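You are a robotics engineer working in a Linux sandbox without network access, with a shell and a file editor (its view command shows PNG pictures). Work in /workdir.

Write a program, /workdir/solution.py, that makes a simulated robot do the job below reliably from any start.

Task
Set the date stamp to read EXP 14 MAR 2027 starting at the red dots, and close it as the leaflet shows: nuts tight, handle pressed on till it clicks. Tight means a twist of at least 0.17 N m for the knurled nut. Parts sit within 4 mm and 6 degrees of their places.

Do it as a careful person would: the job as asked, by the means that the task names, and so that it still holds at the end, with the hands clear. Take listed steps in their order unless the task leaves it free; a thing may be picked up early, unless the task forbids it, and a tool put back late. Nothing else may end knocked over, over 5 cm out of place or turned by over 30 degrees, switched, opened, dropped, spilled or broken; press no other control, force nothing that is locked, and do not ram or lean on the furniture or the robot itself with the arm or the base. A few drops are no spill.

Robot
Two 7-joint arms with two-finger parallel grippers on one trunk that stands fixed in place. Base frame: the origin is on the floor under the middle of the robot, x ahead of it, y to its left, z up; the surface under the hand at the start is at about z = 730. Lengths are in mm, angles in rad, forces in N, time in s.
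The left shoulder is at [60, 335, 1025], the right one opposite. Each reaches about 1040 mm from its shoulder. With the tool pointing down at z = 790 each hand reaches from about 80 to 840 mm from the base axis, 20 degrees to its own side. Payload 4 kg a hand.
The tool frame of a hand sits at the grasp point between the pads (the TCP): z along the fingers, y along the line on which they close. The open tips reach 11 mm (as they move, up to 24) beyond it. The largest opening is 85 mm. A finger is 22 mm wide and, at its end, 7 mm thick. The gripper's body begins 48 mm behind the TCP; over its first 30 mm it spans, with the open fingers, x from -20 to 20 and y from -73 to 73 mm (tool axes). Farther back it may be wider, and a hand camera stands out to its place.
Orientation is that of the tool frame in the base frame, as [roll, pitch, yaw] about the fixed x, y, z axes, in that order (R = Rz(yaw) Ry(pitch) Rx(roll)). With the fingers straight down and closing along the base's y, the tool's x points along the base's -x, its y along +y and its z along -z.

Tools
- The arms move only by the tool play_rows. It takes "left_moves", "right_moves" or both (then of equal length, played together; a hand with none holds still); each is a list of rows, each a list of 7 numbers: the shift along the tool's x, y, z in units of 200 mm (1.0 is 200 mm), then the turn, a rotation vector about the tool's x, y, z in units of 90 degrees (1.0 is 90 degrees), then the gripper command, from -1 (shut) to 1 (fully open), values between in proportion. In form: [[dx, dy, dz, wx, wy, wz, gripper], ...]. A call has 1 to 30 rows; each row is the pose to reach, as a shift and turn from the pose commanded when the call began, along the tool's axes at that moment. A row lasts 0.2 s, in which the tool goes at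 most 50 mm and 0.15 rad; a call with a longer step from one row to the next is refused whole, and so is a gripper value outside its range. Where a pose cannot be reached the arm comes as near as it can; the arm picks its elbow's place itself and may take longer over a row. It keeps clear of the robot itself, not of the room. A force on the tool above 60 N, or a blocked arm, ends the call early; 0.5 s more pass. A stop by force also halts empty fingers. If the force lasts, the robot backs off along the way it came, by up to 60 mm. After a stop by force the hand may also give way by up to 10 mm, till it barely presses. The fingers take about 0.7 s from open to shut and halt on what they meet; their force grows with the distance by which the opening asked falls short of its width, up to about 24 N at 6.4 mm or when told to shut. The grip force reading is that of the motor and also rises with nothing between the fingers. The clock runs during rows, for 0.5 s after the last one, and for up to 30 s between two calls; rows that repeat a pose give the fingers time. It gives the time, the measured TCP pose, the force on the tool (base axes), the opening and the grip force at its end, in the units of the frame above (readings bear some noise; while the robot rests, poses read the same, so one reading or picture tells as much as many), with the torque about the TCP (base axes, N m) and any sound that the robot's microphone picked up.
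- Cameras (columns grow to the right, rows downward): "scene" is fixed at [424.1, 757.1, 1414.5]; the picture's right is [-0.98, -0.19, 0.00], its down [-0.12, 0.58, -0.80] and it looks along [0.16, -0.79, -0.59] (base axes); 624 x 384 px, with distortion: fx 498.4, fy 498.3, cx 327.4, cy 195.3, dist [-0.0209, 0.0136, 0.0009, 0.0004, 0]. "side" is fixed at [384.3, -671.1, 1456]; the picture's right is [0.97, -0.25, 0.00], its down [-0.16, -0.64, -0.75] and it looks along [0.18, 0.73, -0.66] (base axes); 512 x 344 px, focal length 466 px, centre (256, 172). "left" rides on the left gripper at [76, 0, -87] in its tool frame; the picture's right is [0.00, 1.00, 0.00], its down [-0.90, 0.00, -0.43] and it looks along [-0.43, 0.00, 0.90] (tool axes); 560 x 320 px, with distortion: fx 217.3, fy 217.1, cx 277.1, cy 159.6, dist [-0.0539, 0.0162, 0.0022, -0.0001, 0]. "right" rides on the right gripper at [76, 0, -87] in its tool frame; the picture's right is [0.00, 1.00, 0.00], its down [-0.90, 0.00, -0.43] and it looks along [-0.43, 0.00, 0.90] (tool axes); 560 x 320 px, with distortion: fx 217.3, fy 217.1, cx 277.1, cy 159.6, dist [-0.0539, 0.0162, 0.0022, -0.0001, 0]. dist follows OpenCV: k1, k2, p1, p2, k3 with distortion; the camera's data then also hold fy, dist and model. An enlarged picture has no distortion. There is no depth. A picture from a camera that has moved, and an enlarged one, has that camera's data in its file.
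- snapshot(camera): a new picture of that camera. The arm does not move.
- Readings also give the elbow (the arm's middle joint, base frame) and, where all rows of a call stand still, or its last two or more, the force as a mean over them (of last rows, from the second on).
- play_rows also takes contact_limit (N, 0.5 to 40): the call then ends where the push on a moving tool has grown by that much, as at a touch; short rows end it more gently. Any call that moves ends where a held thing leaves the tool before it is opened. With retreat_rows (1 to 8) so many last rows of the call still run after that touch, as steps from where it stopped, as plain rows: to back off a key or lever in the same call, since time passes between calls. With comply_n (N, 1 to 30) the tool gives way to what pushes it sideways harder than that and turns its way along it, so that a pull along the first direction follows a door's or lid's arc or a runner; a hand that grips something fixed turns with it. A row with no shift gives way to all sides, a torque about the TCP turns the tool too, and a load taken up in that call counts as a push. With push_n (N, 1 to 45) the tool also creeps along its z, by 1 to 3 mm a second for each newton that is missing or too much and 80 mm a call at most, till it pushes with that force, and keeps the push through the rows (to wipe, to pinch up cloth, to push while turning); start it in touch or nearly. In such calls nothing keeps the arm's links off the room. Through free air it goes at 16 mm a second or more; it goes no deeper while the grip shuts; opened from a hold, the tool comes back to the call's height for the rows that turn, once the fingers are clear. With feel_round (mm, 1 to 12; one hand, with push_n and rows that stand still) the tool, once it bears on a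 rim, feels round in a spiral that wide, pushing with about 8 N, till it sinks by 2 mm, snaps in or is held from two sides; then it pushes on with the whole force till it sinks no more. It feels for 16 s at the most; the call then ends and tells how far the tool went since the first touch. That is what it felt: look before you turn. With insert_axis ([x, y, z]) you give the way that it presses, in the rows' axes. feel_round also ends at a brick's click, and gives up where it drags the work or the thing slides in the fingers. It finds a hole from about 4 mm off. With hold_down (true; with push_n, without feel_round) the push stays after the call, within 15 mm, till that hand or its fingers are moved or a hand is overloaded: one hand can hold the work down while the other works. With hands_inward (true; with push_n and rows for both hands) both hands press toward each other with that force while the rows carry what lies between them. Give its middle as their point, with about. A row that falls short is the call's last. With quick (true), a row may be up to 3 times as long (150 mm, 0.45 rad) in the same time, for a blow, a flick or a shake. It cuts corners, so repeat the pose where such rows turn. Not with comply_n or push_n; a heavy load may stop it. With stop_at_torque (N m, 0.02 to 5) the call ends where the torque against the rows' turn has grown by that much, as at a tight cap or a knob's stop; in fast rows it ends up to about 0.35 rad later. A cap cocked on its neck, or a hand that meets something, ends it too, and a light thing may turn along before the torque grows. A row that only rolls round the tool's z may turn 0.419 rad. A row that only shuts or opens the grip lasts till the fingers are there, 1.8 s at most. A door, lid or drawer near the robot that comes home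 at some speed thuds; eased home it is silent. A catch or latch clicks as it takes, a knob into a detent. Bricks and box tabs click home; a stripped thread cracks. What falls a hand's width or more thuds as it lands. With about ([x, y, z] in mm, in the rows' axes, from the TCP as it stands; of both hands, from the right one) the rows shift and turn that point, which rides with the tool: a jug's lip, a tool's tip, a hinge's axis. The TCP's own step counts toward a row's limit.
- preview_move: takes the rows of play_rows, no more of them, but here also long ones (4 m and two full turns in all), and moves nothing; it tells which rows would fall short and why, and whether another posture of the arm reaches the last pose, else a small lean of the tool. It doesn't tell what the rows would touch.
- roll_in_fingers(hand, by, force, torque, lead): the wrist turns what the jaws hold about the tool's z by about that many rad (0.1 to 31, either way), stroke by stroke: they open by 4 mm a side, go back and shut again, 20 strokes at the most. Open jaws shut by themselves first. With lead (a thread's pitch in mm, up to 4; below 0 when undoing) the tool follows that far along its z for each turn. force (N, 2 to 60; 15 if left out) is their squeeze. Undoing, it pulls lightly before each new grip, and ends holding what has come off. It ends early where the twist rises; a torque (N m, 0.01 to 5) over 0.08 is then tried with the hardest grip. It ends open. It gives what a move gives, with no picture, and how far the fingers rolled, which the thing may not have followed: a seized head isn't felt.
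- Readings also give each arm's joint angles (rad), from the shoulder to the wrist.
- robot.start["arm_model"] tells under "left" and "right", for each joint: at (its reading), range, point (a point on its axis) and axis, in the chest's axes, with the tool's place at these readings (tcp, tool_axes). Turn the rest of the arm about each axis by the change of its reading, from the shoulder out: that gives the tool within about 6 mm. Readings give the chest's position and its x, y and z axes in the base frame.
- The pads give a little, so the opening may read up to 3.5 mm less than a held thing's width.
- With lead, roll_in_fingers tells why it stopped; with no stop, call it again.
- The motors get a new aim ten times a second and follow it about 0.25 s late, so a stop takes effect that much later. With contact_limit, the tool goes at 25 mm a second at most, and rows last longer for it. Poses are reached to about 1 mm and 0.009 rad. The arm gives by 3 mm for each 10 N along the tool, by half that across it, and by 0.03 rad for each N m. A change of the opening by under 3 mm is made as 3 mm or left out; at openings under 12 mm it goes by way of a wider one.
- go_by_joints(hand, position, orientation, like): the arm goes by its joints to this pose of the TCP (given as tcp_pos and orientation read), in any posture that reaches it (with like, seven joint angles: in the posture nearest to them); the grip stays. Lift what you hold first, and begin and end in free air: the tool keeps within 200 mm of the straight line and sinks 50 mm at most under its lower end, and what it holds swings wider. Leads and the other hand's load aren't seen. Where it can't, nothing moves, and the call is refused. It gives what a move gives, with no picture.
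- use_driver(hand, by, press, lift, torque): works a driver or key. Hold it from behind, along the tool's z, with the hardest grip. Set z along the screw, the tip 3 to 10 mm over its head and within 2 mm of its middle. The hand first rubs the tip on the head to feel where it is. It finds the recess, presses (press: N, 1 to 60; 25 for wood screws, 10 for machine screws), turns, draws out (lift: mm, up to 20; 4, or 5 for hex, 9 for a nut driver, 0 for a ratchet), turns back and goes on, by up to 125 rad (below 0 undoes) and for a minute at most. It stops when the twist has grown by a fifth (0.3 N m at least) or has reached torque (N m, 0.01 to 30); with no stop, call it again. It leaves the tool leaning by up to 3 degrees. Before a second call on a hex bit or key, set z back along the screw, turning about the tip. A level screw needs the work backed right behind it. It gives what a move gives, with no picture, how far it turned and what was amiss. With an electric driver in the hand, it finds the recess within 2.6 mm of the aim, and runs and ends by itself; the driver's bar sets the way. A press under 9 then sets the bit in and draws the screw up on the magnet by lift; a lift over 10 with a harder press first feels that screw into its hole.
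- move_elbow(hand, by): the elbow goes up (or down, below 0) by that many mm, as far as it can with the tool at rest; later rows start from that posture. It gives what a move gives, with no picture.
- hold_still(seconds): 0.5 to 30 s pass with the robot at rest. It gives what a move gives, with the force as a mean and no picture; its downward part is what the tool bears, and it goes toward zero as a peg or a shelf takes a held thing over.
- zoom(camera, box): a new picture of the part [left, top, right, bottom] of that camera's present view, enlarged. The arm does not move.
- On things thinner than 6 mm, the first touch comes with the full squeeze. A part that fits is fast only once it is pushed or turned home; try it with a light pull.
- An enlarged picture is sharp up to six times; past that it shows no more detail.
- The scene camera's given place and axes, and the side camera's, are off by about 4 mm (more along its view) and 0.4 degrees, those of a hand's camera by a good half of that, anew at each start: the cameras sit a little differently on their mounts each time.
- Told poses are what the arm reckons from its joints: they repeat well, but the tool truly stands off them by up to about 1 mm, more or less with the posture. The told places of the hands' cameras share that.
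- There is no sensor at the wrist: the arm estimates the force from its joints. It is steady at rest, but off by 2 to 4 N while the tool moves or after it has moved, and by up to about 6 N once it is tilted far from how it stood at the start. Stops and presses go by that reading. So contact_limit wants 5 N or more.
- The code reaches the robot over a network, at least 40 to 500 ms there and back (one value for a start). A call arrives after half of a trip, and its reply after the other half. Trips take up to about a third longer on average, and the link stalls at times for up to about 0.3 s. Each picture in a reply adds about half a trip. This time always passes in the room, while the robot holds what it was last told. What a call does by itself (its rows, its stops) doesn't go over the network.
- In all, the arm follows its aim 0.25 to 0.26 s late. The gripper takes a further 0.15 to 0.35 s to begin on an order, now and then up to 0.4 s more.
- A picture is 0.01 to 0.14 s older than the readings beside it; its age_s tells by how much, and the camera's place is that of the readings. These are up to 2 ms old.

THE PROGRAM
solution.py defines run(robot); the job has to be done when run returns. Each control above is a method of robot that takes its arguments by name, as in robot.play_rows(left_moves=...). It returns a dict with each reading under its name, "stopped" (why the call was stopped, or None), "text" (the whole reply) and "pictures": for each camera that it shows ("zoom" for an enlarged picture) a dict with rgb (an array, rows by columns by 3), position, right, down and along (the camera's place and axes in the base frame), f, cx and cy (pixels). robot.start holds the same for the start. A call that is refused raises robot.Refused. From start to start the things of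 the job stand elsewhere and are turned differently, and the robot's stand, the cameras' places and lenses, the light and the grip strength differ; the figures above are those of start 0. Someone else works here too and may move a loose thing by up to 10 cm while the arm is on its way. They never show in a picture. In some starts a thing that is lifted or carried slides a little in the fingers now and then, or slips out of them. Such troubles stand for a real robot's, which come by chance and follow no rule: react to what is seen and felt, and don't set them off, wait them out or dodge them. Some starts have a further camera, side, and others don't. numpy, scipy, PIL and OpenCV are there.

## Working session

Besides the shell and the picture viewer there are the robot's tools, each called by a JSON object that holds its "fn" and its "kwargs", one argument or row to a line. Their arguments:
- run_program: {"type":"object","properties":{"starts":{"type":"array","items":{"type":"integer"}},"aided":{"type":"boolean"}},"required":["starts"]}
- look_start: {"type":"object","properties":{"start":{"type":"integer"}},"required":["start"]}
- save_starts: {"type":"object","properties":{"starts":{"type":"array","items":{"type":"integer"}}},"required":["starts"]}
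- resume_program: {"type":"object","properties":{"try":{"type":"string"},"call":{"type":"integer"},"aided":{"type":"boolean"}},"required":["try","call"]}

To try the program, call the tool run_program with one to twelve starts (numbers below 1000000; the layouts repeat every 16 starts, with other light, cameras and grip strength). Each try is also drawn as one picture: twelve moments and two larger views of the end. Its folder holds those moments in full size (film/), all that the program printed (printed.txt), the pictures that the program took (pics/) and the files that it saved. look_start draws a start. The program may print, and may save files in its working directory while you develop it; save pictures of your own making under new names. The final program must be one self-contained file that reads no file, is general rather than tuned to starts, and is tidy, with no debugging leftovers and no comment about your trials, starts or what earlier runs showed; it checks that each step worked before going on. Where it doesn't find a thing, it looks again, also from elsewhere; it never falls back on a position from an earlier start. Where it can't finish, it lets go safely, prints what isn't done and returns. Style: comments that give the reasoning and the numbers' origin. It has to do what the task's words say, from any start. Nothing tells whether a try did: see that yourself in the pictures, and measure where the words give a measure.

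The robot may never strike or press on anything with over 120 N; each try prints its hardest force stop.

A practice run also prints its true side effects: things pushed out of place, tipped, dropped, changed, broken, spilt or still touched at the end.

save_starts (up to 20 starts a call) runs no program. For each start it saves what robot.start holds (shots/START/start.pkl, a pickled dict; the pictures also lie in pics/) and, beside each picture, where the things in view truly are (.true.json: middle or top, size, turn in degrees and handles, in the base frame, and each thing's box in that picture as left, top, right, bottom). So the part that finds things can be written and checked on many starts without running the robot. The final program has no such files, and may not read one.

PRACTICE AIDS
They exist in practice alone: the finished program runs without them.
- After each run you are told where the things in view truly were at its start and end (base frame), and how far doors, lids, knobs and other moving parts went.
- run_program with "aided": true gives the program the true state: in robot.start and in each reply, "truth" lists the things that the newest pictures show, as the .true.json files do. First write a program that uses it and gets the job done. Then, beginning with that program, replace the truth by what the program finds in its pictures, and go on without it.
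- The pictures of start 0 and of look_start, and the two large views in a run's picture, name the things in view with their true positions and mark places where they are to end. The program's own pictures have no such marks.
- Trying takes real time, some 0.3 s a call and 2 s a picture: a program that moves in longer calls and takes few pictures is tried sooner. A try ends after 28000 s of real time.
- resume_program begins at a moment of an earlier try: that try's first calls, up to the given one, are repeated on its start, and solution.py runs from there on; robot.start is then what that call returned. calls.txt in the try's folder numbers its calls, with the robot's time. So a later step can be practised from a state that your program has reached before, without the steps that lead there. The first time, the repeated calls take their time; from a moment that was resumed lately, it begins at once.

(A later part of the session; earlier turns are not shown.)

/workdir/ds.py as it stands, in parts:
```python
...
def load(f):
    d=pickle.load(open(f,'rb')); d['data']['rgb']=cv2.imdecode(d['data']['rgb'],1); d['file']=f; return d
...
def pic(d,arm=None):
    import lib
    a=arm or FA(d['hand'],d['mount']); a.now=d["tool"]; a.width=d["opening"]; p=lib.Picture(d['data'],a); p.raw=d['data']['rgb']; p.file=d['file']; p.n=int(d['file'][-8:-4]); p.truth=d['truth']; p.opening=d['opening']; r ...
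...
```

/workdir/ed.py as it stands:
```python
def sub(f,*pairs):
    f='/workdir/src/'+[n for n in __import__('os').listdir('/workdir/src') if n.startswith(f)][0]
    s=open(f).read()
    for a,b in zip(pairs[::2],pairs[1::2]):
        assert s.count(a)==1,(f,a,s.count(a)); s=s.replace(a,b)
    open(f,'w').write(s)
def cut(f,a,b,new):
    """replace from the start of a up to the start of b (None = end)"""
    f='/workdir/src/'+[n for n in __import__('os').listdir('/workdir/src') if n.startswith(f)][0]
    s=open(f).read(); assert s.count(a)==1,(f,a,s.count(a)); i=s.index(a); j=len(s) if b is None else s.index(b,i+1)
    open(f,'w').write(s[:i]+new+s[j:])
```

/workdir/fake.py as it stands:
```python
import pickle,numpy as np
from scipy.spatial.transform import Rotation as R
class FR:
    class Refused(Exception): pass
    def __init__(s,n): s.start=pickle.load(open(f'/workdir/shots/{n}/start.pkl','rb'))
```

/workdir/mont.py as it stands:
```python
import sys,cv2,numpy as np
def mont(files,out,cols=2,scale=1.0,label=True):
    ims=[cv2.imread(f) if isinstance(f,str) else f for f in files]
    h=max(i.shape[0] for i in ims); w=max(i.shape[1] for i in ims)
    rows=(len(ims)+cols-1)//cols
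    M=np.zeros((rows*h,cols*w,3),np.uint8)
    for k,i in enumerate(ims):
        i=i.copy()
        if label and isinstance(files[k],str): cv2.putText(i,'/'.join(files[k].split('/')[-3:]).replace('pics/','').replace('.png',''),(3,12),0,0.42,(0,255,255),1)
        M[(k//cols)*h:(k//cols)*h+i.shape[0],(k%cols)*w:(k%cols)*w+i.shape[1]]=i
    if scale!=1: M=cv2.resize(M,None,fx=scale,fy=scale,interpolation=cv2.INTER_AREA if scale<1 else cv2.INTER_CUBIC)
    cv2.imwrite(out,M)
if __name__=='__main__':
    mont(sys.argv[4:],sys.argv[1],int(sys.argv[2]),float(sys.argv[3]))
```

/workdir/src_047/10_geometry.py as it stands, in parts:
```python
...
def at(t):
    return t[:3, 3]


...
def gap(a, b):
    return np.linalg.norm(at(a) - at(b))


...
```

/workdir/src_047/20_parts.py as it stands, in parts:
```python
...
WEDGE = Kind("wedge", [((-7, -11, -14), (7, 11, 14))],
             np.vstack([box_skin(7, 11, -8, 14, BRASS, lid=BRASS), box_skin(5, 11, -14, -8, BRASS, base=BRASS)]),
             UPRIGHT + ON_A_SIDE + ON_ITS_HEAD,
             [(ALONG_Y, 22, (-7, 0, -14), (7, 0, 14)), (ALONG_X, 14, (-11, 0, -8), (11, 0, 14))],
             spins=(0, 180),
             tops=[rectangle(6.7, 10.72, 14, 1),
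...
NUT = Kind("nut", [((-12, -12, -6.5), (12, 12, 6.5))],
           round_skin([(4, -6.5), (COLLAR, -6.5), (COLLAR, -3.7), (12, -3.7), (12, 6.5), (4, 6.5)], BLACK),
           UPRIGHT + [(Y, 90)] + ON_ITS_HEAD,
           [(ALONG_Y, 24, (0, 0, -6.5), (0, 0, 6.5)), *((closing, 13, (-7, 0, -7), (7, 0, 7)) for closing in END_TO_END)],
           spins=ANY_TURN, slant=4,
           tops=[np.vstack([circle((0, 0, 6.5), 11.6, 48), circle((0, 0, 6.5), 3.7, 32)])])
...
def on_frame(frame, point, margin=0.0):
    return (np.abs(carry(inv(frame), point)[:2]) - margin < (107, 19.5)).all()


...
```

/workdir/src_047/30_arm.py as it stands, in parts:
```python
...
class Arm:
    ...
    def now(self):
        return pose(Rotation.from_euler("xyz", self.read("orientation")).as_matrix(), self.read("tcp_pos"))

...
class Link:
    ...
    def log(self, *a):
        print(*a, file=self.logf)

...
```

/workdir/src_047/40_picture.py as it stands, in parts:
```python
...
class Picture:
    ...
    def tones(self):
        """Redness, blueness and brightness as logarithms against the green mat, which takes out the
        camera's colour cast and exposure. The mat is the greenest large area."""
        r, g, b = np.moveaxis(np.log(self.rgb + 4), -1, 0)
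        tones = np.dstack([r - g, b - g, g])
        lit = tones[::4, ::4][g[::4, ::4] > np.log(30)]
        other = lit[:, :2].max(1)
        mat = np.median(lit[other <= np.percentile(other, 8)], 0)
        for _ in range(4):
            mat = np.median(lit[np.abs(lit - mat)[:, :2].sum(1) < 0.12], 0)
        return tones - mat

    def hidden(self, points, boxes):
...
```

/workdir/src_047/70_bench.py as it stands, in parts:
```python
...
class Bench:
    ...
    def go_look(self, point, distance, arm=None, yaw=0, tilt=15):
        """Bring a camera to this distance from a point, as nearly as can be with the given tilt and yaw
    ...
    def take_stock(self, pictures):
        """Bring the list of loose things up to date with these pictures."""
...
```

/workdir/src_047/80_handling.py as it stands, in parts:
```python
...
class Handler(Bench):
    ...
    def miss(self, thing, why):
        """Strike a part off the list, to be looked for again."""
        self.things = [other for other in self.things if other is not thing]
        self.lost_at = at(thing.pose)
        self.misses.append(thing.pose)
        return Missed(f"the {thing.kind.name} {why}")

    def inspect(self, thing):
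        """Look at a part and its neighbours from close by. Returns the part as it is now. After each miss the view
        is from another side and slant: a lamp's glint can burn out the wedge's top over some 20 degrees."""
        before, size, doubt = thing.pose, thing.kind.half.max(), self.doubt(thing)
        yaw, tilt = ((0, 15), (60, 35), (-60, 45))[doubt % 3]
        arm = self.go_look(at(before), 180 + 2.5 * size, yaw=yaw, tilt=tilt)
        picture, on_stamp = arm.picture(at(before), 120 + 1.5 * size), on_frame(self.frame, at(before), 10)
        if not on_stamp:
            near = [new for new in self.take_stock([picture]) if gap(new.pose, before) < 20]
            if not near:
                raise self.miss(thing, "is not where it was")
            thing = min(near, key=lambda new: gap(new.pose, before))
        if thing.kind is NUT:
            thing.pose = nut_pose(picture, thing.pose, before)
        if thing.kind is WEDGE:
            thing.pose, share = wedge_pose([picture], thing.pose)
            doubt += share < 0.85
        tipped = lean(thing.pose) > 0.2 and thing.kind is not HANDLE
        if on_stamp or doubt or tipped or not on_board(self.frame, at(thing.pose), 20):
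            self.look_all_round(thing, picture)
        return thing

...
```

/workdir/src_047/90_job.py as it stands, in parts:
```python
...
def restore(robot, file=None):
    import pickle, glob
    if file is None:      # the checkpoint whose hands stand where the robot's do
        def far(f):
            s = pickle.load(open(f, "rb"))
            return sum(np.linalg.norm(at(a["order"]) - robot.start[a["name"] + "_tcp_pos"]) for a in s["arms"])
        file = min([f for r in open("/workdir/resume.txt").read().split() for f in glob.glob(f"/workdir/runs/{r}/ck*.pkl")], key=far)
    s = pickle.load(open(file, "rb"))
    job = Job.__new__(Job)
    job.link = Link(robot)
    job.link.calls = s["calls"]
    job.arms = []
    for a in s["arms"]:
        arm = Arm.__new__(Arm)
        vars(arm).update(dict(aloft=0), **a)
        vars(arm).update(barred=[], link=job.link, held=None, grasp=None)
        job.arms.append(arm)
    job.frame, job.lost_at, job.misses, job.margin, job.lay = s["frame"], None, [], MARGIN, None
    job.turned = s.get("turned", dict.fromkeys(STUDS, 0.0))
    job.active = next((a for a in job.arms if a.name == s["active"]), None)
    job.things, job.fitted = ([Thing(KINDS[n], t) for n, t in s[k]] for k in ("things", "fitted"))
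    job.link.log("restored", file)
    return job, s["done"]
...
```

```bash
cd /workdir && cat dbg.py ds.py | head -120; ls runs | tail -22; cat src/30_arm.py
```

```text
import ds,lib,cv2,numpy as np
from lib import *
from mont import mont
np.set_printoptions(suppress=True,precision=2,linewidth=170)
def P(r,n): return ds.pic(ds.load(f'/workdir/runs/{r}/p{n:04d}.pkl'))
def show(p,edges,t,reach=1.5,hiders=(),crop=None,up=3):
    pts,found,across=p.match(edges,t,reach,hiders); im=cv2.resize(p.raw[...,::-1],None,fx=up,fy=up,interpolation=cv2.INTER_CUBIC)
    px=p.pixels(carry(t,pts))
    for a,b in zip(px,found):
        cv2.circle(im,tuple(np.rint((a+.5)*up-.5).astype(int).tolist()),1,(255,255,0),-1); cv2.circle(im,tuple(np.rint((b+.5)*up-.5).astype(int).tolist()),1,(0,0,255),-1)
    if crop:
        c=(p.pixels(at(t))*up).astype(int); h=int(crop*p.scale(at(t))*up); im=cv2.copyMakeBorder(im,h,h,h,h,0)[c[1]:c[1]+2*h,c[0]:c[0]+2*h]; im=cv2.resize(im,(400,400),interpolation=cv2.INTER_AREA)
    return im
def resid(p,edges,t,reach=1.5,hiders=()):
    """mean offset, in mm in the part's own axes, of found edge per straight edge"""
    pts,found,across=p.match(edges,t,reach,hiders); m=((p.pixels(carry(t,pts))-found)*across).sum(1)
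    return pts,m
import fake,glob
def job(run,k=None):
    n=int(run.split('start')[1])%16
    f=sorted(glob.glob(f'/workdir/runs/{run}/ck*.pkl'))[-1] if k is None else f'/workdir/runs/{run}/ck{k:02d}.pkl'
    j,done=restore(fake.FR(n),f); return j,done
def view(items,cols=2,sc=1.0):
    ims=[]
    for it in items:
        if isinstance(it,tuple): im=P(*it).raw[...,::-1].copy(); cv2.putText(im,f'{it[0][-7:]}:{it[1]}',(3,16),0,0.5,(0,255,255),1)
        else: im=it
        ims.append(im)
    mont(ims,'/workdir/v/a.png',cols,sc)
def crop(p,point,mm=45,px=200,im=None):
    im=p.raw[...,::-1] if im is None else im
    c=p.pixels(np.array(point,float)).astype(int); h=int(mm*p.scale(np.array(point,float)))
    return cv2.resize(cv2.copyMakeBorder(np.ascontiguousarray(im),h,h,h,h,0)[c[1]:c[1]+2*h,c[0]:c[0]+2*h],(px,px),interpolation=cv2.INTER_CUBIC)
import pickle,glob,cv2,numpy as np
def load(f):
    d=pickle.load(open(f,'rb')); d['data']['rgb']=cv2.imdecode(d['data']['rgb'],1); d['file']=f; return d
def run(r): return [load(f) for f in sorted(glob.glob(f'/workdir/runs/{r}/p0*.pkl'))]
if __name__=='__main__':
    import sys; from mont import mont
    r,a,b,cols,sc=sys.argv[1],int(sys.argv[2]),int(sys.argv[3]),int(sys.argv[4]),float(sys.argv[5])
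    ims=[]
    for f in sorted(glob.glob(f'/workdir/runs/{r}/p0*.pkl')):
        n=int(f[-8:-4])
        if a<=n<=b:
            im=load(f)['data']['rgb'][...,::-1].copy(); cv2.putText(im,str(n),(3,20),0,0.7,(0,255,255),2); ims.append(im)
    mont(ims,'v/a.png',cols,sc); print(len(ims))
RUNS=['010_start2','010_start3']+[f'011_start{k}' for k in (4,5,6,7,8,10,12,13)]
class FA:
    def __init__(s,name,mount=None): s.name=name; s.mount=np.eye(4) if mount is None else mount
def pic(d,arm=None):
    import lib
    a=arm or FA(d['hand'],d['mount']); a.now=d["tool"]; a.width=d["opening"]; p=lib.Picture(d['data'],a); p.raw=d['data']['rgb']; p.file=d['file']; p.n=int(d['file'][-8:-4]); p.truth=d['truth']; p.opening=d['opening']; return p
def truth(r): return pickle.load(open(f'/workdir/runs/{r}/truth.pkl','rb'))
def vote_im(p):
    C=np.array([(0,110,0),(60,140,220),(0,255,255),(0,0,255),(40,40,40),(220,220,220)]); V=p.votes[:6].copy(); V[4]+=0.01; V[5]=np.minimum(V[5],-V[4])
    im=C[V.argmax(0)].astype(np.uint8); im[V.max(0)<0]=(255,0,255); im[(p.votes[6]>0)&(V[0]>0)]=(255,180,0); return im
def draw(p,things,im=None):
    import lib
    im=p.raw[...,::-1].copy() if im is None else im
    for th in things:
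        for b in (th.boxes() if hasattr(th,'boxes') else [th]):
            c=lib.shell(-b.half,b.half,1e4); u=p.pixels(lib.carry(b.pose,c))
            if abs(u).max()>3000: continue
            for i in range(8):
                for j in range(i):
                    if (c[i]!=c[j]).sum()==1: cv2.line(im,tuple((u[i]*8).astype(int).tolist()),tuple((u[j]*8).astype(int).tolist()),(255,255,0),1,cv2.LINE_AA,3)
    return im
040_start114
040_start115
041_start116
041_start117
041_start118
041_start119
041_start120
041_start121
041_start122
041_start123
041_start124
041_start125
041_start126
041_start127
047_start108
047_start110
047_start120
047_start122
047_start904
047_start913
047_start941
047_start98
# ---------------------------------------------------------------- the arms

OPEN = 85.0
START_HEIGHT = 730.0             # of the table, by the task
WRIST = 309.4                    # TCP to the point where the wrist's axes meet (from the arm model)
UPPER_ARM, FOREARM = 420.8, 314.4
REACH = 731.0                    # shoulder to wrist; 4 mm short of the straight arm
LIFT = 50.0                      # takes a part from the board to over the tops of all the others
CAMERA = np.array([75.6, 0, -86.2])   # in the tool frame
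CAMERA_TILT = rad(25.5)          # its line of sight leans this much towards the fingers
MOUNT_ERROR = np.array([2, 2, 4, 0.005, 0.005, 0.005])   # how far its told pose is off, by the task


def fingertip(opening):
    """How far the tips reach beyond the TCP: they ride on 57 mm links, 11 mm when open."""
    return min(24.5, np.sqrt(57.2 ** 2 - (opening / 2 - 4.9) ** 2) - 32)


def finger_boxes(opening):
    """Pad, its backing, knuckle and links of the finger on the +y side, as measured in pictures of them."""
    tip, inner = fingertip(opening), opening / 2
    return [((-11, inner, tip - 38), (11, inner + 7.5, tip)),
            ((-7, inner + 7.5, tip - 38), (7, inner + 14.5, tip - 6)),
            ((-15, inner + 2, tip - 55), (15, inner + 30, tip - 40)),
            ((-18, 20, -90), (18, max(62, inner + 30), tip - 65))]


def hand_boxes(opening):
    """The hand in the tool frame: corners of boxes, each with a safety margin. That is small at the pads,
    which have to come close to things."""
    finger = [(*box, margin) for box, margin in zip(finger_boxes(opening), (1, 1, 4, 7))]
    return [*finger, *(((x0, -y1, z0), (x1, -y0, z1), margin) for (x0, y0, z0), (x1, y1, z1), margin in finger),
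            ((-18, -24, -80), (18, 24, -50), 4),            # palm
            ((-55, -19, -120), (-35, 19, -83), 7),          # box opposite the camera
            ((68, -21, -115), (99, 21, -84), 7),            # camera
            ((40, -45, -162), (78, 45, -143), 10)]          # housing on the wrist


@lru_cache(maxsize=None)
def hand_balls(opening):
    """The outline of hand and wrist in the tool frame. The larger the margin, the fewer balls it takes."""
    return np.vstack([*(balls(shell(low, high, 5 + 2.6 * margin), margin) for low, high, margin in hand_boxes(opening)),
                      balls([(0, 0, z) for z in (-115, -145, -180, -215)], 47),
                      balls([(0, 0, z) for z in (-260, -WRIST)], 68)])


class Arm:
    """One arm: its kinematics, its last readings and the plain moves."""

    def __init__(self, link, name):
        self.link, self.name = link, name
        self.side = 1 if name == "left" else -1
        start = link.robot.start
        model = start["arm_model"][name]
        chest = pose(np.array(start["chest axes"]).T, start["chest position"])
        self.zero, self.limits = np.array(model["at"]), np.array(model["range"])
        self.points = carry(chest, model["point"])
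        self.axes = unit(np.array(model["axis"]) @ chest[:3, :3].T)
        self.tool = chest @ pose(Rotation.from_matrix(np.array(model["tool_axes"]).T).as_matrix(), model["tcp"])
        self.shoulder = self.forward(np.zeros(7))[1][1]
        self.lens = {key: start["pictures"][name][key] for key in ("f", "cx", "cy", "rgb")}
        self.start = self.now
        self.order = self.now        # the pose last commanded, from which rows count
        self.opening = OPEN          # the opening last commanded
        self.mount = np.eye(4)       # the camera's true pose in its told pose
        self.held = None             # the Thing in the fingers, its pose in the tool frame
        self.grasp = None            # the Grasp it was taken in
        self.aloft = self.now[2, 3]  # the height at which it last was in free air
        self.barred = []             # poses not to be tried again

    def read(self, what):
        return np.array(self.link.last[f"{self.name}_{what}"], float)

    @property
    def now(self):
        return pose(Rotation.from_euler("xyz", self.read("orientation")).as_matrix(), self.read("tcp_pos"))

    @property
    def width(self):
        return float(self.read("width"))

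    def forward(self, joints):
        """The tool's pose and each joint's point and axis at these joint angles."""
        t, points, axes = np.eye(4), [], []
        for point, axis, angle in zip(self.points, self.axes, joints - self.zero):
            points.append(carry(t, point))
            axes.append(t[:3, :3] @ axis)
            step = turn(axis, angle)
            step[:3, 3] = point - step[:3, :3] @ point
            t = t @ step
        return t @ self.tool, np.array(points), np.array(axes)

    def stretch(self, t):
        return np.linalg.norm(carry(t, (0, 0, -WRIST)) - self.shoulder)

    def above(self, t, by):
        """The pose t raised, and brought nearer to the shoulder as far as the reach wants it."""
        inward = unit((self.shoulder - at(t)) * (1, 1, 0))
        return next((higher for back in range(0, 200, 20)
                     if self.stretch(higher := shift(*back * inward + by * Z) @ t) < REACH - 10), t)

    def posture(self, t, reach=REACH):
        """Joint angles that reach t with the elbow up and room left in every joint, or None."""
        stretch = self.stretch(t)
        if not 300 < stretch < reach or any(gap(t, other) < 25 and np.linalg.norm(six(inv(t) @ other)[3:]) < 0.4
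                                            for other in self.barred):
            return None
        way = carry(t, (0, 0, -WRIST)) - self.shoulder
        bend = np.arccos(min(0.995, (stretch ** 2 - UPPER_ARM ** 2 - FOREARM ** 2) / (2 * UPPER_ARM * FOREARM)))
        lift = (np.arctan2(np.hypot(*way[:2]), way[2])
                - np.arctan2(FOREARM * np.sin(bend), UPPER_ARM + FOREARM * np.cos(bend)))
        free = [0, 1, 3, 4, 5, 6]
        for swivel in (-0.3, 0.35, -0.95):     # swinging the elbow shifts the last joint's dead zone
            q = np.array([-self.side * np.arctan2(way[1], way[0]), lift, swivel, bend, 0, np.pi - lift - bend, 0])
            tool, _, axes = self.forward(q)
            left = inv(tool) @ t
            q[6] = np.arctan2(left[1, 0] - left[0, 1], left[0, 0] + left[1, 1]) * np.sign(axes[6] @ tool[:3, 2])
            for _ in range(25):
                tool, points, axes = self.forward(q)
                # 300 mm per rad weighs turns like shifts
                miss = np.r_[at(t) - at(tool), 300 * cv2.Rodrigues(t[:3, :3] @ tool[:3, :3].T)[0].ravel()]
                if np.linalg.norm(miss) < 0.5:
                    q = wrap(q)
                    room = np.minimum(q - self.limits[:, 0], self.limits[:, 1] - q)
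                    # a nearly straight wrist (sixth joint) would swing round in small moves
                    if (room > (0.1, 0.1, 0.1, 0.02, 0.5, 0.1, 0.2)).all() and q[5] > 0.3:
                        return q
                    break
                slope = np.vstack([np.cross(axes, at(tool) - points).T, 300 * axes.T])[:, free]
                step = np.linalg.solve(slope.T @ slope + 25 * np.eye(6), slope.T @ miss)
                q[free] += step * min(1, 0.5 / np.abs(step).max())
        return None

    def body(self, opening, loaded=True):
        """Balls round hand and load, in the tool frame."""
        load = [moved(self.held.pose, self.held.kind.balls)] if self.held and loaded else []
        return np.vstack([hand_balls(round(opening)), *load])

    def outline(self, joints, opening, loaded=True):
        """Balls round hand, load and forearm at these joint angles."""
        tool, points, _ = self.forward(joints)
        return np.vstack([moved(tool, self.body(opening, loaded)), balls(np.linspace(points[3], points[5], 6), 60)])

    def play(self, poses, **options):
        """Play one row for each of these poses (base frame); returns the reply."""
        rows = [six(inv(self.order) @ t) / (200, 200, 200, np.pi / 2, np.pi / 2, np.pi / 2) for t in poses]
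        rows = [[*map(float, row), 2 * self.opening / OPEN - 1] for row in rows]
        reply = self.link.call("play_rows", **{self.name + "_moves": rows}, **options)
        # after a stop, a push or a row that fell short the arm is not where the rows said
        lost = reply["stopped"] or "push_n" in options or gap(self.now, poses[-1]) > 12
        self.order = self.now if lost else poses[-1]
        self.check_hold()
        return reply

    def roll(self, angle, torque, lead):
        """Turn what is between the fingers stroke by stroke. Returns how far they turned and why they stopped."""
        reply = self.link.call("roll_in_fingers", hand=self.name, by=float(angle), torque=torque, lead=lead)
        self.order, self.opening = self.now, self.width
        return float(reply["fingers rolled"]), reply["stopped"] or ""

    @property
    def holding(self):
        # the pads give by up to 3.5 mm
        return self.held is not None and self.width > self.grasp.width - 4

    def check_hold(self):
        if self.held and not self.holding:
            raise Missed(f"the {self.held.kind.name} left the fingers")

    def line(self, goal, step=20.0, rest=0, **options):
        """Go straight to goal by step mm a row, then stay for rest rows."""
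        way = six(inv(self.order) @ goal)
        count = int(np.clip(np.ceil(max(np.linalg.norm(way[:3]) / step, np.linalg.norm(way[3:]) / 0.1)), 1, 30 - rest))
        return self.play([self.order @ nudge(way * (k + 1) / count) for k in range(count)] + [goal] * rest, **options)

    def steer(self, goal, step=20.0, **options):
        """Like line, but making up for what the last move missed by. Friction keeps the tool up to
        1.5 mm off its order, and steadily so while it moves one way."""
        return self.line(goal @ inv(self.now) @ self.order, step, **options)

    def slide(self, way, step=20.0, **options):
        return self.line(shift(*way) @ self.order, step, **options)

    def set_fingers(self, opening):
        """Open or shut; a row that does nothing else lasts till the fingers are there."""
        if opening != self.opening:
            self.opening = opening
            self.play([self.order] * 2)
        return self.width

    def swing(self, goal, joints, halvings=2):
        """Go to a pose by the joints. With a load the robot refuses some wide swings, but takes their halves."""
        try:
            reply = self.link.call("go_by_joints", hand=self.name, position=at(goal).tolist(), like=joints.tolist(),
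                                   orientation=Rotation.from_matrix(goal[:3, :3]).as_euler("xyz").tolist())
        except self.link.robot.Refused:
            if not halvings:
                raise
            middle = (self.read("joint angles") + joints) / 2
            self.swing(self.forward(middle)[0], middle, halvings - 1)
            return self.swing(goal, joints, halvings - 1)
        self.order, self.aloft = self.now if reply["stopped"] else goal, self.now[2, 3]
        self.check_hold()
        if reply["stopped"]:
            raise Missed(f"the {self.name} arm was stopped on its way")

    def camera(self, tool=None):
        """The camera's pose (picture's right, its down, line of sight) with the tool at this pose."""
        tool = self.now if tool is None else tool
        return tool @ shift(*CAMERA) @ turn(Y, -CAMERA_TILT) @ turn(Z, np.pi / 2) @ self.mount

    def picture(self, point, span):
        """An enlarged picture round a point, at least span mm high there if the lens allows."""
        lens = self.lens
        height, width = lens["rgb"].shape[:2]
        x, y, depth = carry(inv(self.camera()), point)
        half = np.array([width, height]) / 2 / np.clip(height * depth / (lens["f"] * span), 1, 6)
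        centre = np.clip((lens["cx"] + lens["f"] * x / depth, lens["cy"] + lens["f"] * y / depth),
                         half, (width, height) - half)
        box = np.rint(np.r_[centre - half, centre + half]).astype(int).tolist()
        data = self.link.robot.zoom(camera=self.name, box=box)["pictures"]["zoom"]
        self.link.keep(self, data)  #DBG
        return Picture(data, self)


class Link:
    """The robot, its latest readings and what its microphone has heard."""

    def __init__(self, robot):
        self.robot, self.last = robot, robot.start
        self.sounds = []
        self.calls, self.pics, self.logf = 0, 0, open("log.txt", "w", buffering=1)  #DBG

    def call(self, control, **arguments):
        self.last = getattr(self.robot, control)(**arguments)
        self.sounds += re.findall(r"heard: (.*)", self.last["text"])
        self.note(control, arguments)  #DBG
        return self.last
#DBG<

    def note(self, control, a):
        self.calls += 1
        r = self.last
        h = a.get("hand") or ("left" if "left_moves" in a else "right")
        o = {k: v for k, v in a.items() if k not in ("left_moves", "right_moves", "hand", "position", "like", "orientation")}
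        extra = [l for l in r["text"].split("\n") if not l.startswith(("left_", "right_", "chest", "clock", "left joints", "right joints"))]
        self.log(f"  [{self.calls}] {r['clock']} {control} {h} {o or ''} p{r[h + '_tcp_pos']} F{r[h + '_contact_force']} T{r[h + '_torque']} w{r[h + '_width']} g{r[h + '_grip_force']}", r["stopped"] or "", *extra)

    def log(self, *a):
        print(*a, file=self.logf)

    def keep(self, arm, data):
        import pickle
        self.calls += 1
        self.pics += 1
        d = dict(data)
        d["rgb"] = cv2.imencode(".png", data["rgb"])[1]
        pickle.dump(dict(data=d, hand=arm.name, tool=arm.now, mount=arm.mount, opening=float(arm.read("width")), truth=self.last.get("truth"), held=arm.held and (arm.held.kind.name, arm.held.pose)), open(f"p{self.calls:04d}.pkl", "wb"))
        self.log(f"  [{self.calls}] picture {arm.name} f{data['f']}")
#DBG>
```

```bash
cd /workdir && cat > t49.py <<'EOF'
from dbg import *
import glob,sys
def mat_of(p):
    r,g,b=np.moveaxis(np.log(p.rgb+4),-1,0); return np.array([r-g,b-g,g]).transpose(1,2,0)[0,0]-p.tones[0,0]
for run in sys.argv[1:]:
    hist={}
    out=[]
    for f in sorted(glob.glob(f'runs/{run}/p0*.pkl')):
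        d=ds.load(f); p=ds.pic(d); m=mat_of(p); h=hist.setdefault(d['hand'],[]); h.append(m)
        dev=m-np.median(h,0)
        out.append((p.n,dev))
    D=np.array([o[1] for o in out]); s=np.abs(D[:,:2]).sum(1)
    print(run,len(out),'p50/p90/p97',np.percentile(s,[50,90,97]).round(3),'light p5/p95',np.percentile(D[:,2],[5,95]).round(2),[(n,d.round(2).tolist()) for n,d in out if np.abs(d[:2]).sum()>0.1])
EOF
python3 t49.py 047_start120 047_start110 047_start913 047_start941 047_start904 041_start116 041_start117 041_start118 041_start119 041_start121 041_start123 041_start124
```

```text
047_start120 211 p50/p90/p97 [0.01 0.03 0.04] light p5/p95 [-0.23  0.17] [(136, [0.23999999463558197, 0.10999999940395355, 0.18000000715255737]), (155, [0.23999999463558197, 0.10999999940395355, 0.019999999552965164])]
047_start110 288 p50/p90/p97 [0.01 0.02 0.03] light p5/p95 [-0.17  0.15] []
047_start913 176 p50/p90/p97 [0.01 0.03 0.04] light p5/p95 [-0.11  0.14] []
047_start941 159 p50/p90/p97 [0.01 0.03 0.04] light p5/p95 [-0.2   0.17] []
047_start904 181 p50/p90/p97 [0.01 0.03 0.04] light p5/p95 [-0.2   0.14] [(137, [0.25999999046325684, 0.10000000149011612, 0.23999999463558197]), (161, [0.25, 0.10999999940395355, 0.12999999523162842])]
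041_start116 185 p50/p90/p97 [0.01 0.03 0.04] light p5/p95 [-0.19  0.13] []
041_start117 173 p50/p90/p97 [0.01 0.03 0.03] light p5/p95 [-0.2  0.2] []
041_start118 141 p50/p90/p97 [0.01 0.03 0.04] light p5/p95 [-0.22  0.13] []
041_start119 173 p50/p90/p97 [0.01 0.02 0.03] light p5/p95 [-0.14  0.16] []
041_start121 166 p50/p90/p97 [0.01 0.03 0.04] light p5/p95 [-0.21  0.13] []
041_start123 153 p50/p90/p97 [0.01 0.03 0.03] light p5/p95 [-0.14  0.15] []
041_start124 152 p50/p90/p97 [0.01 0.03 0.04] light p5/p95 [-0.14  0.15] []
```

```bash
cd /workdir && cat > e_tmp.py <<'EOF'
from ed import *
sub('40','''        camera's colour cast and exposure. The mat is the greenest large area."""''',
'''        camera's colour cast and exposure. The mat is the greenest large area. Its colour is steady to 0.05,
        so a picture where that area is far off shows none of it, and what the camera mostly saw counts."""''')
sub('40','''        return tones - mat
''','''        self.arm.mats.append(mat)
        usual = np.median(self.arm.mats, 0)
        return tones - (mat if np.abs(mat - usual)[:2].sum() < 0.15 else usual)
''')
sub('30','''        self.held = None             # the Thing in the fingers''','''        self.mats = []               # the mat's colour in each of its pictures
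        self.held = None             # the Thing in the fingers''')
cut('80','    def inspect(self, thing):','        if thing.kind is NUT:\n            thing.pose = nut_pose','''    def inspect(self, thing):
        """Look at a part and its neighbours from close by. Returns the part as it is now. After each miss the view
        is from another side and slant. The wedge gets all three views before it counts as gone,
        since a lamp's glint can burn out its top over some 20 degrees."""
        before, size, doubt = thing.pose, thing.kind.half.max(), self.doubt(thing)
        on_stamp = on_frame(self.frame, at(before), 10)
        for doubt in range(doubt, doubt + (3 if thing.kind is WEDGE else 1)):
            yaw, tilt = ((0, 15), (60, 35), (-60, 45))[doubt % 3]
            picture = self.go_look(at(before), 180 + 2.5 * size, yaw=yaw, tilt=tilt).picture(at(before), 120 + 1.5 * size)
            near = [thing] if on_stamp else [new for new in self.take_stock([picture]) if gap(new.pose, before) < 20]
            if any(new.kind is thing.kind for new in near):
                break
        if not near:
            raise self.miss(thing, "is not where it was")
        thing = min(near, key=lambda new: gap(new.pose, before))
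''')
sub('90','''        vars(arm).update(dict(aloft=0), **a)''','''        vars(arm).update(dict(aloft=0, mats=[]), **a)''')
EOF
cat ed.py; python3 e_tmp.py && sed -i 's/def __init__(s,name,mount=None): s.name=name;/def __init__(s,name,mount=None): s.name=name; s.mats=[];/' ds.py && python3 build.py && grep -n "def inspect" -A32 src/80_handling.py; cat src/00_head.py src/10_geometry.py; cut -c1-130 src/15_labels.py | head -30
```

```text
def sub(f,*pairs):
    f='/workdir/src/'+[n for n in __import__('os').listdir('/workdir/src') if n.startswith(f)][0]
    s=open(f).read()
    for a,b in zip(pairs[::2],pairs[1::2]):
        assert s.count(a)==1,(f,a,s.count(a)); s=s.replace(a,b)
    open(f,'w').write(s)
def cut(f,a,b,new):
    """replace from the start of a up to the start of b (None = end)"""
    f='/workdir/src/'+[n for n in __import__('os').listdir('/workdir/src') if n.startswith(f)][0]
    s=open(f).read(); assert s.count(a)==1,(f,a,s.count(a)); i=s.index(a); j=len(s) if b is None else s.index(b,i+1)
    open(f,'w').write(s[:i]+new+s[j:])
66:    def inspect(self, thing):
67-        """Look at a part and its neighbours from close by. Returns the part as it is now. After each miss the view
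68-        is from another side and slant. The wedge gets all three views before it counts as gone,
69-        since a lamp's glint can burn out its top over some 20 degrees."""
70-        before, size, doubt = thing.pose, thing.kind.half.max(), self.doubt(thing)
71-        on_stamp = on_frame(self.frame, at(before), 10)
72-        for doubt in range(doubt, doubt + (3 if thing.kind is WEDGE else 1)):
73-            yaw, tilt = ((0, 15), (60, 35), (-60, 45))[doubt % 3]
74-            picture = self.go_look(at(before), 180 + 2.5 * size, yaw=yaw, tilt=tilt).picture(at(before), 120 + 1.5 * size)
75-            near = [thing] if on_stamp else [new for new in self.take_stock([picture]) if gap(new.pose, before) < 20]
76-            if any(new.kind is thing.kind for new in near):
77-                break
78-        if not near:
79-            raise self.miss(thing, "is not where it was")
80-        thing = min(near, key=lambda new: gap(new.pose, before))
81-        if thing.kind is NUT:
82-            thing.pose = nut_pose(picture, thing.pose, before)
83-        if thing.kind is WEDGE:
84-            thing.pose, share = wedge_pose([picture], thing.pose)
85-            doubt += share < 0.85
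86-        tipped = lean(thing.pose) > 0.2 and thing.kind is not HANDLE
87-        if on_stamp or doubt or tipped or not on_board(self.frame, at(thing.pose), 20):
88-            self.look_all_round(thing, picture)
89-        return thing
90-
91-    def look_all_round(self, thing, picture):
92-        """One picture does not tell what a part stands on or how it leans, so take two more from the sides."""
93-        point, size = at(thing.pose), thing.kind.half.max()
94-        pictures = [picture] + [self.go_look(point, 140 + 2.5 * size, yaw=yaw, tilt=45).picture(point, 80 + 1.5 * size)
95-                                for yaw in (-60, 60)]
96-        if thing.kind is WEDGE:
97-            thing.pose, _ = wedge_pose(pictures, thing.pose)
98-        if thing.kind in TIPPED and not on_frame(self.frame, point, 10):
"""Sets the date stamp to EXP 14 MAR 2027 and closes it as its leaflet shows."""
import re
from contextlib import suppress
from functools import cached_property, lru_cache, partial
from itertools import chain, combinations, islice, product

import cv2
import numpy as np
from scipy.optimize import least_squares
from scipy.spatial.transform import Rotation

X, Y, Z = np.eye(3)
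rad = np.radians


class Trouble(Exception):
    """A step did not work; the message says which."""


class Missed(Trouble):
    """A part is not where it should be, on the board, in the fingers or in the stamp. The step can be tried again."""


class Blocked(Missed):
    """There is no clear way to where the hand should go."""


# ---------------------------------------------------------------- poses (4 x 4 matrices, mm)

def turn(axis, angle):
    """The pose turned by angle about a unit axis through the origin."""
    x, y, z = axis
    k = np.array([[0, -z, y], [z, 0, -x], [-y, x, 0]])
    return pose(np.eye(3) + np.sin(angle) * k + (1 - np.cos(angle)) * k @ k)


def pose(axes=None, origin=(0, 0, 0)):
    t = np.eye(4)
    if axes is not None:
        t[:3, :3] = axes
    t[:3, 3] = origin
    return t


def shift(x=0, y=0, z=0):
    return pose(None, (x, y, z))


def nudge(six):
    """The pose of a shift and a rotation vector."""
    return pose(cv2.Rodrigues(np.array(six[3:], float))[0], six[:3])


def six(t):
    return np.r_[t[:3, 3], Rotation.from_matrix(t[:3, :3]).as_rotvec()]


def inv(t):
    return pose(t[:3, :3].T, -t[:3, :3].T @ t[:3, 3])


def carry(t, points):
    return np.asarray(points, float) @ t[:3, :3].T + t[:3, 3]


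def at(t):
    return t[:3, 3]


def heading(t):
    return np.arctan2(t[1, 0], t[0, 0])


def lean(t):
    """Angle between a pose's z and the vertical."""
    return np.arccos(np.clip(t[2, 2], -1, 1))


def on_end(t):
    """Whether a pose's z points about straight up or down."""
    return abs(t[2, 2]) > 0.95


def raised(t, by):
    return shift(z=by) @ t


def level(t, z=None):
    """The upright pose nearest to t, at height z if given."""
    return shift(t[0, 3], t[1, 3], t[2, 3] if z is None else z) @ turn(Z, heading(t))


def gap(a, b):
    return np.linalg.norm(at(a) - at(b))


def wrap(angle):
    return (angle + np.pi) % (2 * np.pi) - np.pi


def unit(v):
    return v / np.linalg.norm(v, axis=-1, keepdims=True)


def aimed(yaw, tilt):
    """Tool axes from degrees. Yaw 0, tilt 0: fingers down, closing along y, camera towards -x.
    Tilt turns about the closing line; above 0 it lifts the camera over the fingertips."""
    return turn(Z, rad(yaw)) @ turn(Y, np.pi + rad(tilt))


def shell(low, high, step):
    """Points on the faces of a box, at most step apart."""
    ticks = [np.linspace(a, b, int(np.ceil((b - a) / step)) + 1) for a, b in zip(low, high)]
    points = np.stack(np.meshgrid(*ticks), -1).reshape(-1, 3)
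    return points[(np.isclose(points, low) | np.isclose(points, high)).any(1)]


class Box:
    """An obstacle: the corners low and high in the axes of a pose, grown by a margin."""

    def __init__(self, t, low, high, margin=0.0):
        self.pose = t @ shift(*np.add(low, high) / 2)
        self.half = np.subtract(high, low) / 2 + margin

    def distance(self, points):
        out = np.abs((points - at(self.pose)) @ self.pose[:3, :3]) - self.half
        return np.linalg.norm(np.maximum(out, 0), axis=-1) + np.minimum(out.max(-1), 0)


def clearance(some_balls, boxes):
    """Least distance between balls (rows of x, y, z, radius) and boxes."""
    return min((box.distance(some_balls[:, :3]) - some_balls[:, 3]).min() for box in boxes)


def balls(points, radius):
    return np.c_[points, np.full(len(points), float(radius))]


def moved(t, some_balls):
    return np.c_[carry(t, some_balls[:, :3]), some_balls[:, 3]]




# ---------------------------------------------------------------- the labels on the type blocks
# Each label as the hand camera sees it from above, one character per cell, with its wooden rim.

LABEL_CELL = 0.989                    # mm
SHADES = "@#%*+=-:. "
FIGURES = """
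*============*|+============+|+============+|+-----------=+|+============+|+=--=========+|+============+
=............+|=.          .=|=.          .=|-.         ..=|=........   .=|-            =|=.   ........=
=.    ..    .+|=            =|=            =|-           .=|=.           =|-            =|=           .=
=.  :=**=:  .+|=    :=+-   .=|=   :=++=:   =|-   :=++=:  .=|=.    .-==:  =|=  -======-  =|= :=====++=:.=
=. :%@@@@%: .+|=  .=%@@*   .+|=  -%@@@@%-  =|-  =#@@@@%- .=|=.    -#@@-  =|= .%@@@@@@*  =|=.=@@@@@@@@=.=
=..*@#=+#@+..+|=..+##@@*   .+|= .%@#++#@%..=|- :#@%=+#@%..=|=.   .%@@@-  =|= .#@*====-  =|= :+****%@@-.=
=.:#@= .+@#:.+|+..%*-%@*   .+|= -##-  +@#:.=|- -%%:  +@#:.=|=.  .+@%@@-  =|= .#@=       =|=     ..*@*..=
=.-@#-  -@#-.+|+..:..%@*   .+|= .::.  =@#:.=|-  ..   +@#:.=|=.  -#%=#@-  =|= :#@=:::.  .=|=      =@#- .=
=.=@#:  -@@-.+|+.   .%@*   .+|=      :%@%..=|=    .:=##+..=|=. .%#-:#@-  =|=.:#@%###*: .=|=     :%@+. .=
=.=@#:  -@@=.+|+.   .%@*.  .+|=     :*@#-  =|=    =#@#+. .=|=..+@+.:#@-  =|=.-@@@%#@@%:.=|=    .+@#:  .=
=.=@#:  -@@=.=|+.   .%@*.  .+|=    :%@#=.  =|=    -*%##=..=|=.:#%: :#@-  =|=.:**=::+@@=.=|=    :#@+   .=
=.=@#:  -@@-.=|+.   .%@*.  .+|=   -%@%-    =|=     ..+@#-.=|=.*@*--=@@+:.=|+.......:#@+.=|=    +@#:   .=
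= -#@-  =@#:.=|+.   .%@*   .+|=. -#@%:     =|= :--   :#@=.=|=:%@@@@@@@@%:=|+..::...:#@+.=|=   .%@*.   .=
= .%@+..*@%..=|=    .%@*.  .+|=..%@%:....  =|=.+##- .=@@=.=|=.+****%@@%+.=|+.=##-..=@@=.=|=   :#@=    .=
=  +@#**@@= .=|= .+**#@#**-.=|=.=@@#*****-.=|= -#@#**#@#:.=|=      :#@-  =|+.-#@#**#@%:.=|=   =@@-    .=
=  .*#@@#+. .=|= .#@@@@@@@+.=|=.+@@@@@@@#=.=|=  =#@@@@#=..=|=      :##-  =|+..=#@@@@%-..=|=   =@#:    .=
=   .:==:.  .=|=  --------:.=|=.:========: =|=   :=++=:...+|=      .--.  =|+. .:-==-.. .=|=   :--.    .=
=            =|=  ..........=|=. ........  =|=  ..........+|=        .   =|+............=|=    ...... .=
=            =|=.+%%%%%%%%+.=|=.+********+.=|=.+********+:+|=.+********+.=|+:+********+.=|=.+********+.=
=            =|=.+********+.=|=.+********+.=|=.+%%%%%%%%*:+|=.+********+.=|+:*%%%%%%%%+.=|=.+***%%%%%+.=
=.          .=|=............=|=............=|=..::::::::::+|=. ..........=|+............+|=............=
+============+|+============+|+============+|+============*|+============+|*++++++++====*|+============+
```

{"fn": "run_program", "kwargs": {
  "starts": [110,120,126,904],
  "aided": true
}}

```text
start 110: the program ran to its end; ended at 1804 s after 687 calls; force stops 0; side effects: none; picture: runs/048_start110/film.png
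truly, at the start (base frame, mm): expiry type block middle [787.0, -149.0, 758.0], turned -12.0 degrees; figure one type block middle [682.0, 273.0, 758.0], turned -5.0 degrees; figure four type block middle [499.0, 10.0, 758.0], turned 113.0 degrees; march type block middle [637.0, 39.0, 758.0], turned -27.0 degrees; figure two type block middle [562.0, 77.0, 758.0], turned -21.0 degrees; figure zero type block middle [504.0, 223.0, 758.0], turned -23.0 degrees; figure two type block middle [741.0, 158.0, 758.0], turned -122.0 degrees; figure seven type block middle [711.0, 354.0, 758.0], turned 29.0 degrees; brass wedge middle [712.0, -206.0, 756.0], turned -129.0 degrees; clear back plate middle [790.0, 75.0, 755.0], turned -90.0 degrees; knurled nut middle [727.0, 261.0, 748.0], turned -20.0 degrees; knurled nut middle [743.0, 212.0, 748.0], turned -155.0 degrees; stamp handle middle [724.0, -161.0, 757.0], turned -53.0 degrees; may type block middle [555.0, -90.0, 758.0], turned -95.0 degrees; figure three type block middle [645.0, -165.0, 758.0], turned -90.0 degrees; figure five type block middle [565.0, 110.0, 758.0], turned -87.0 degrees
truly, at the end (base frame, mm): expiry type block middle [695.0, 138.0, 760.0], turned -90.0 degrees; figure one type block middle [695.0, 117.0, 760.0], turned -90.0 degrees; figure four type block middle [695.0, 103.0, 760.0], turned -90.0 degrees; march type block middle [695.0, 82.0, 760.0], turned -90.0 degrees; figure two type block middle [694.0, 32.0, 760.0], turned -90.0 degrees; figure zero type block middle [694.0, 46.0, 760.0], turned -90.0 degrees; figure two type block middle [694.0, 61.0, 760.0], turned -90.0 degrees; figure seven type block middle [694.0, 18.0, 760.0], turned -90.0 degrees; brass wedge middle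 [695.0, 4.0, 763.0], turned 90.0 degrees; clear back plate middle [695.0, 74.0, 790.0], turned -91.0 degrees; knurled nut middle [694.0, -20.0, 793.0], turned -55.0 degrees; knurled nut middle [696.0, 168.0, 794.0], turned -165.0 degrees; stamp handle middle [695.0, 74.0, 822.0], turned -140.0 degrees
Setback: the MAR does not go into its place.
Setback: the 2 does not go into its place.
The stamp is set to EXP 14 MAR 2027 and closed.

start 120: the program ran to its end; ended at 1703 s after 671 calls; force stops 0; side effects: none; picture: runs/048_start120/film.png
truly, at the start (base frame, mm): expiry type block middle [625.0, -116.0, 758.0], turned 45.0 degrees; figure one type block middle [503.0, 197.0, 758.0], turned 144.0 degrees; figure four type block middle [702.0, -368.0, 737.0], turned -123.0 degrees; march type block middle [792.0, 161.0, 758.0], turned 97.0 degrees; figure two type block middle [718.0, -305.0, 758.0], turned -119.0 degrees; figure zero type block middle [515.0, -165.0, 758.0], turned 154.0 degrees; figure two type block middle [498.0, 255.0, 758.0], turned -114.0 degrees; figure seven type block middle [580.0, 189.0, 758.0], turned 20.0 degrees; brass wedge middle [582.0, 69.0, 756.0], turned 156.0 degrees; clear back plate middle [790.0, -25.0, 755.0], turned -90.0 degrees; knurled nut middle [781.0, 260.0, 748.0], turned 176.0 degrees; knurled nut middle [727.0, 180.0, 748.0], turned -132.0 degrees; stamp handle middle [757.0, -255.0, 757.0], turned -28.0 degrees; may type block middle [555.0, -190.0, 758.0], turned -95.0 degrees; figure three type block middle [645.0, -265.0, 758.0], turned -90.0 degrees; figure five type block middle [565.0, 10.0, 758.0], turned -87.0 degrees
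truly, at the end (base frame, mm): expiry type block middle [695.0, 38.0, 760.0], turned -90.0 degrees; figure one type block middle [695.0, 17.0, 760.0], turned -90.0 degrees; figure four type block middle [695.0, 3.0, 760.0], turned -90.0 degrees; march type block middle [695.0, -18.0, 760.0], turned -90.0 degrees; figure two type block middle [696.0, -39.0, 760.0], turned -90.0 degrees; figure zero type block middle [696.0, -53.0, 760.0], turned -90.0 degrees; figure two type block middle [696.0, -68.0, 760.0], turned -90.0 degrees; figure seven type block middle [696.0, -82.0, 760.0], turned -90.0 degrees; brass wedge middle [696.0, -96.0, 763.0], turned -90.0 degrees; clear back plate middle [696.0, -26.0, 790.0], turned -90.0 degrees; knurled nut middle [696.0, -119.0, 793.0], turned -1.0 degrees; knurled nut middle [696.0, 69.0, 794.0], turned 8.0 degrees; stamp handle middle [696.0, -26.0, 822.0], turned -171.0 degrees
Setback: the nut left the fingers.
Setback: the left arm found no clear way.
The stamp is set to EXP 14 MAR 2027 and closed.

start 126: the program ran to its end; ended at 1636 s after 621 calls; force stops 0; side effects: none; picture: runs/048_start126/film.png
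truly, at the start (base frame, mm): expiry type block middle [787.0, -149.0, 758.0], turned -12.0 degrees; figure one type block middle [682.0, 273.0, 758.0], turned -5.0 degrees; figure four type block middle [499.0, 10.0, 758.0], turned 113.0 degrees; march type block middle [637.0, 39.0, 758.0], turned -27.0 degrees; figure two type block middle [562.0, 77.0, 758.0], turned -21.0 degrees; figure zero type block middle [504.0, 223.0, 758.0], turned -23.0 degrees; figure two type block middle [741.0, 158.0, 758.0], turned -122.0 degrees; figure seven type block middle [711.0, 354.0, 758.0], turned 29.0 degrees; brass wedge middle [712.0, -206.0, 756.0], turned -129.0 degrees; clear back plate middle [790.0, 75.0, 755.0], turned -90.0 degrees; knurled nut middle [727.0, 261.0, 748.0], turned -20.0 degrees; knurled nut middle [743.0, 212.0, 748.0], turned -155.0 degrees; stamp handle middle [724.0, -161.0, 757.0], turned -53.0 degrees; may type block middle [555.0, -90.0, 758.0], turned -95.0 degrees; figure five type block middle [565.0, 110.0, 758.0], turned -87.0 degrees; figure three type block middle [645.0, -165.0, 758.0], turned -90.0 degrees
truly, at the end (base frame, mm): expiry type block middle [695.0, 139.0, 760.0], turned -90.0 degrees; figure one type block middle [696.0, 118.0, 760.0], turned -90.0 degrees; figure four type block middle [696.0, 104.0, 760.0], turned -90.0 degrees; march type block middle [696.0, 83.0, 760.0], turned -90.0 degrees; figure two type block middle [696.0, 34.0, 760.0], turned -90.0 degrees; figure zero type block middle [696.0, 48.0, 760.0], turned -90.0 degrees; figure two type block middle [696.0, 62.0, 760.0], turned -90.0 degrees; figure seven type block middle [696.0, 20.0, 760.0], turned -90.0 degrees; brass wedge middle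 [696.0, 5.0, 763.0], turned 90.0 degrees; clear back plate middle [696.0, 75.0, 790.0], turned -90.0 degrees; knurled nut middle [696.0, -18.0, 793.0], turned -60.0 degrees; knurled nut middle [696.0, 170.0, 794.0], turned -174.0 degrees; stamp handle middle [696.0, 75.0, 822.0], turned 52.0 degrees
Setback: the handle has slid in the fingers.
The stamp is set to EXP 14 MAR 2027 and closed.

start 904: the program ran to its end; ended at 1566 s after 620 calls; force stops 0; side effects: none; picture: runs/048_start904/film.png
truly, at the start (base frame, mm): expiry type block middle [625.0, -116.0, 758.0], turned 45.0 degrees; figure one type block middle [503.0, 197.0, 758.0], turned 144.0 degrees; figure four type block middle [702.0, -368.0, 737.0], turned -123.0 degrees; march type block middle [792.0, 161.0, 758.0], turned 97.0 degrees; figure two type block middle [718.0, -305.0, 758.0], turned -119.0 degrees; figure zero type block middle [515.0, -165.0, 758.0], turned 154.0 degrees; figure two type block middle [498.0, 255.0, 758.0], turned -114.0 degrees; figure seven type block middle [580.0, 189.0, 758.0], turned 20.0 degrees; brass wedge middle [582.0, 69.0, 756.0], turned 156.0 degrees; clear back plate middle [790.0, -25.0, 755.0], turned -90.0 degrees; knurled nut middle [781.0, 260.0, 748.0], turned 176.0 degrees; knurled nut middle [727.0, 180.0, 748.0], turned -132.0 degrees; stamp handle middle [757.0, -255.0, 757.0], turned -28.0 degrees; may type block middle [555.0, -190.0, 758.0], turned -95.0 degrees; figure three type block middle [645.0, -265.0, 758.0], turned -90.0 degrees; figure five type block middle [565.0, 10.0, 758.0], turned -87.0 degrees
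truly, at the end (base frame, mm): expiry type block middle [695.0, 39.0, 760.0], turned -90.0 degrees; figure one type block middle [695.0, 18.0, 760.0], turned -90.0 degrees; figure four type block middle [695.0, 4.0, 760.0], turned -90.0 degrees; march type block middle [695.0, -17.0, 760.0], turned -90.0 degrees; figure two type block middle [694.0, -39.0, 760.0], turned -90.0 degrees; figure zero type block middle [695.0, -53.0, 760.0], turned -90.0 degrees; figure two type block middle [694.0, -67.0, 760.0], turned -90.0 degrees; figure seven type block middle [694.0, -81.0, 760.0], turned -90.0 degrees; brass wedge middle [694.0, -96.0, 763.0], turned -90.0 degrees; clear back plate middle [695.0, -25.0, 790.0], turned -91.0 degrees; knurled nut middle [694.0, -119.0, 793.0], turned 81.0 degrees; knurled nut middle [695.0, 69.0, 794.0], turned -23.0 degrees; stamp handle middle [695.0, -25.0, 822.0], turned 142.0 degrees
Setback: the MAR has moved.
The stamp is set to EXP 14 MAR 2027 and closed.
```

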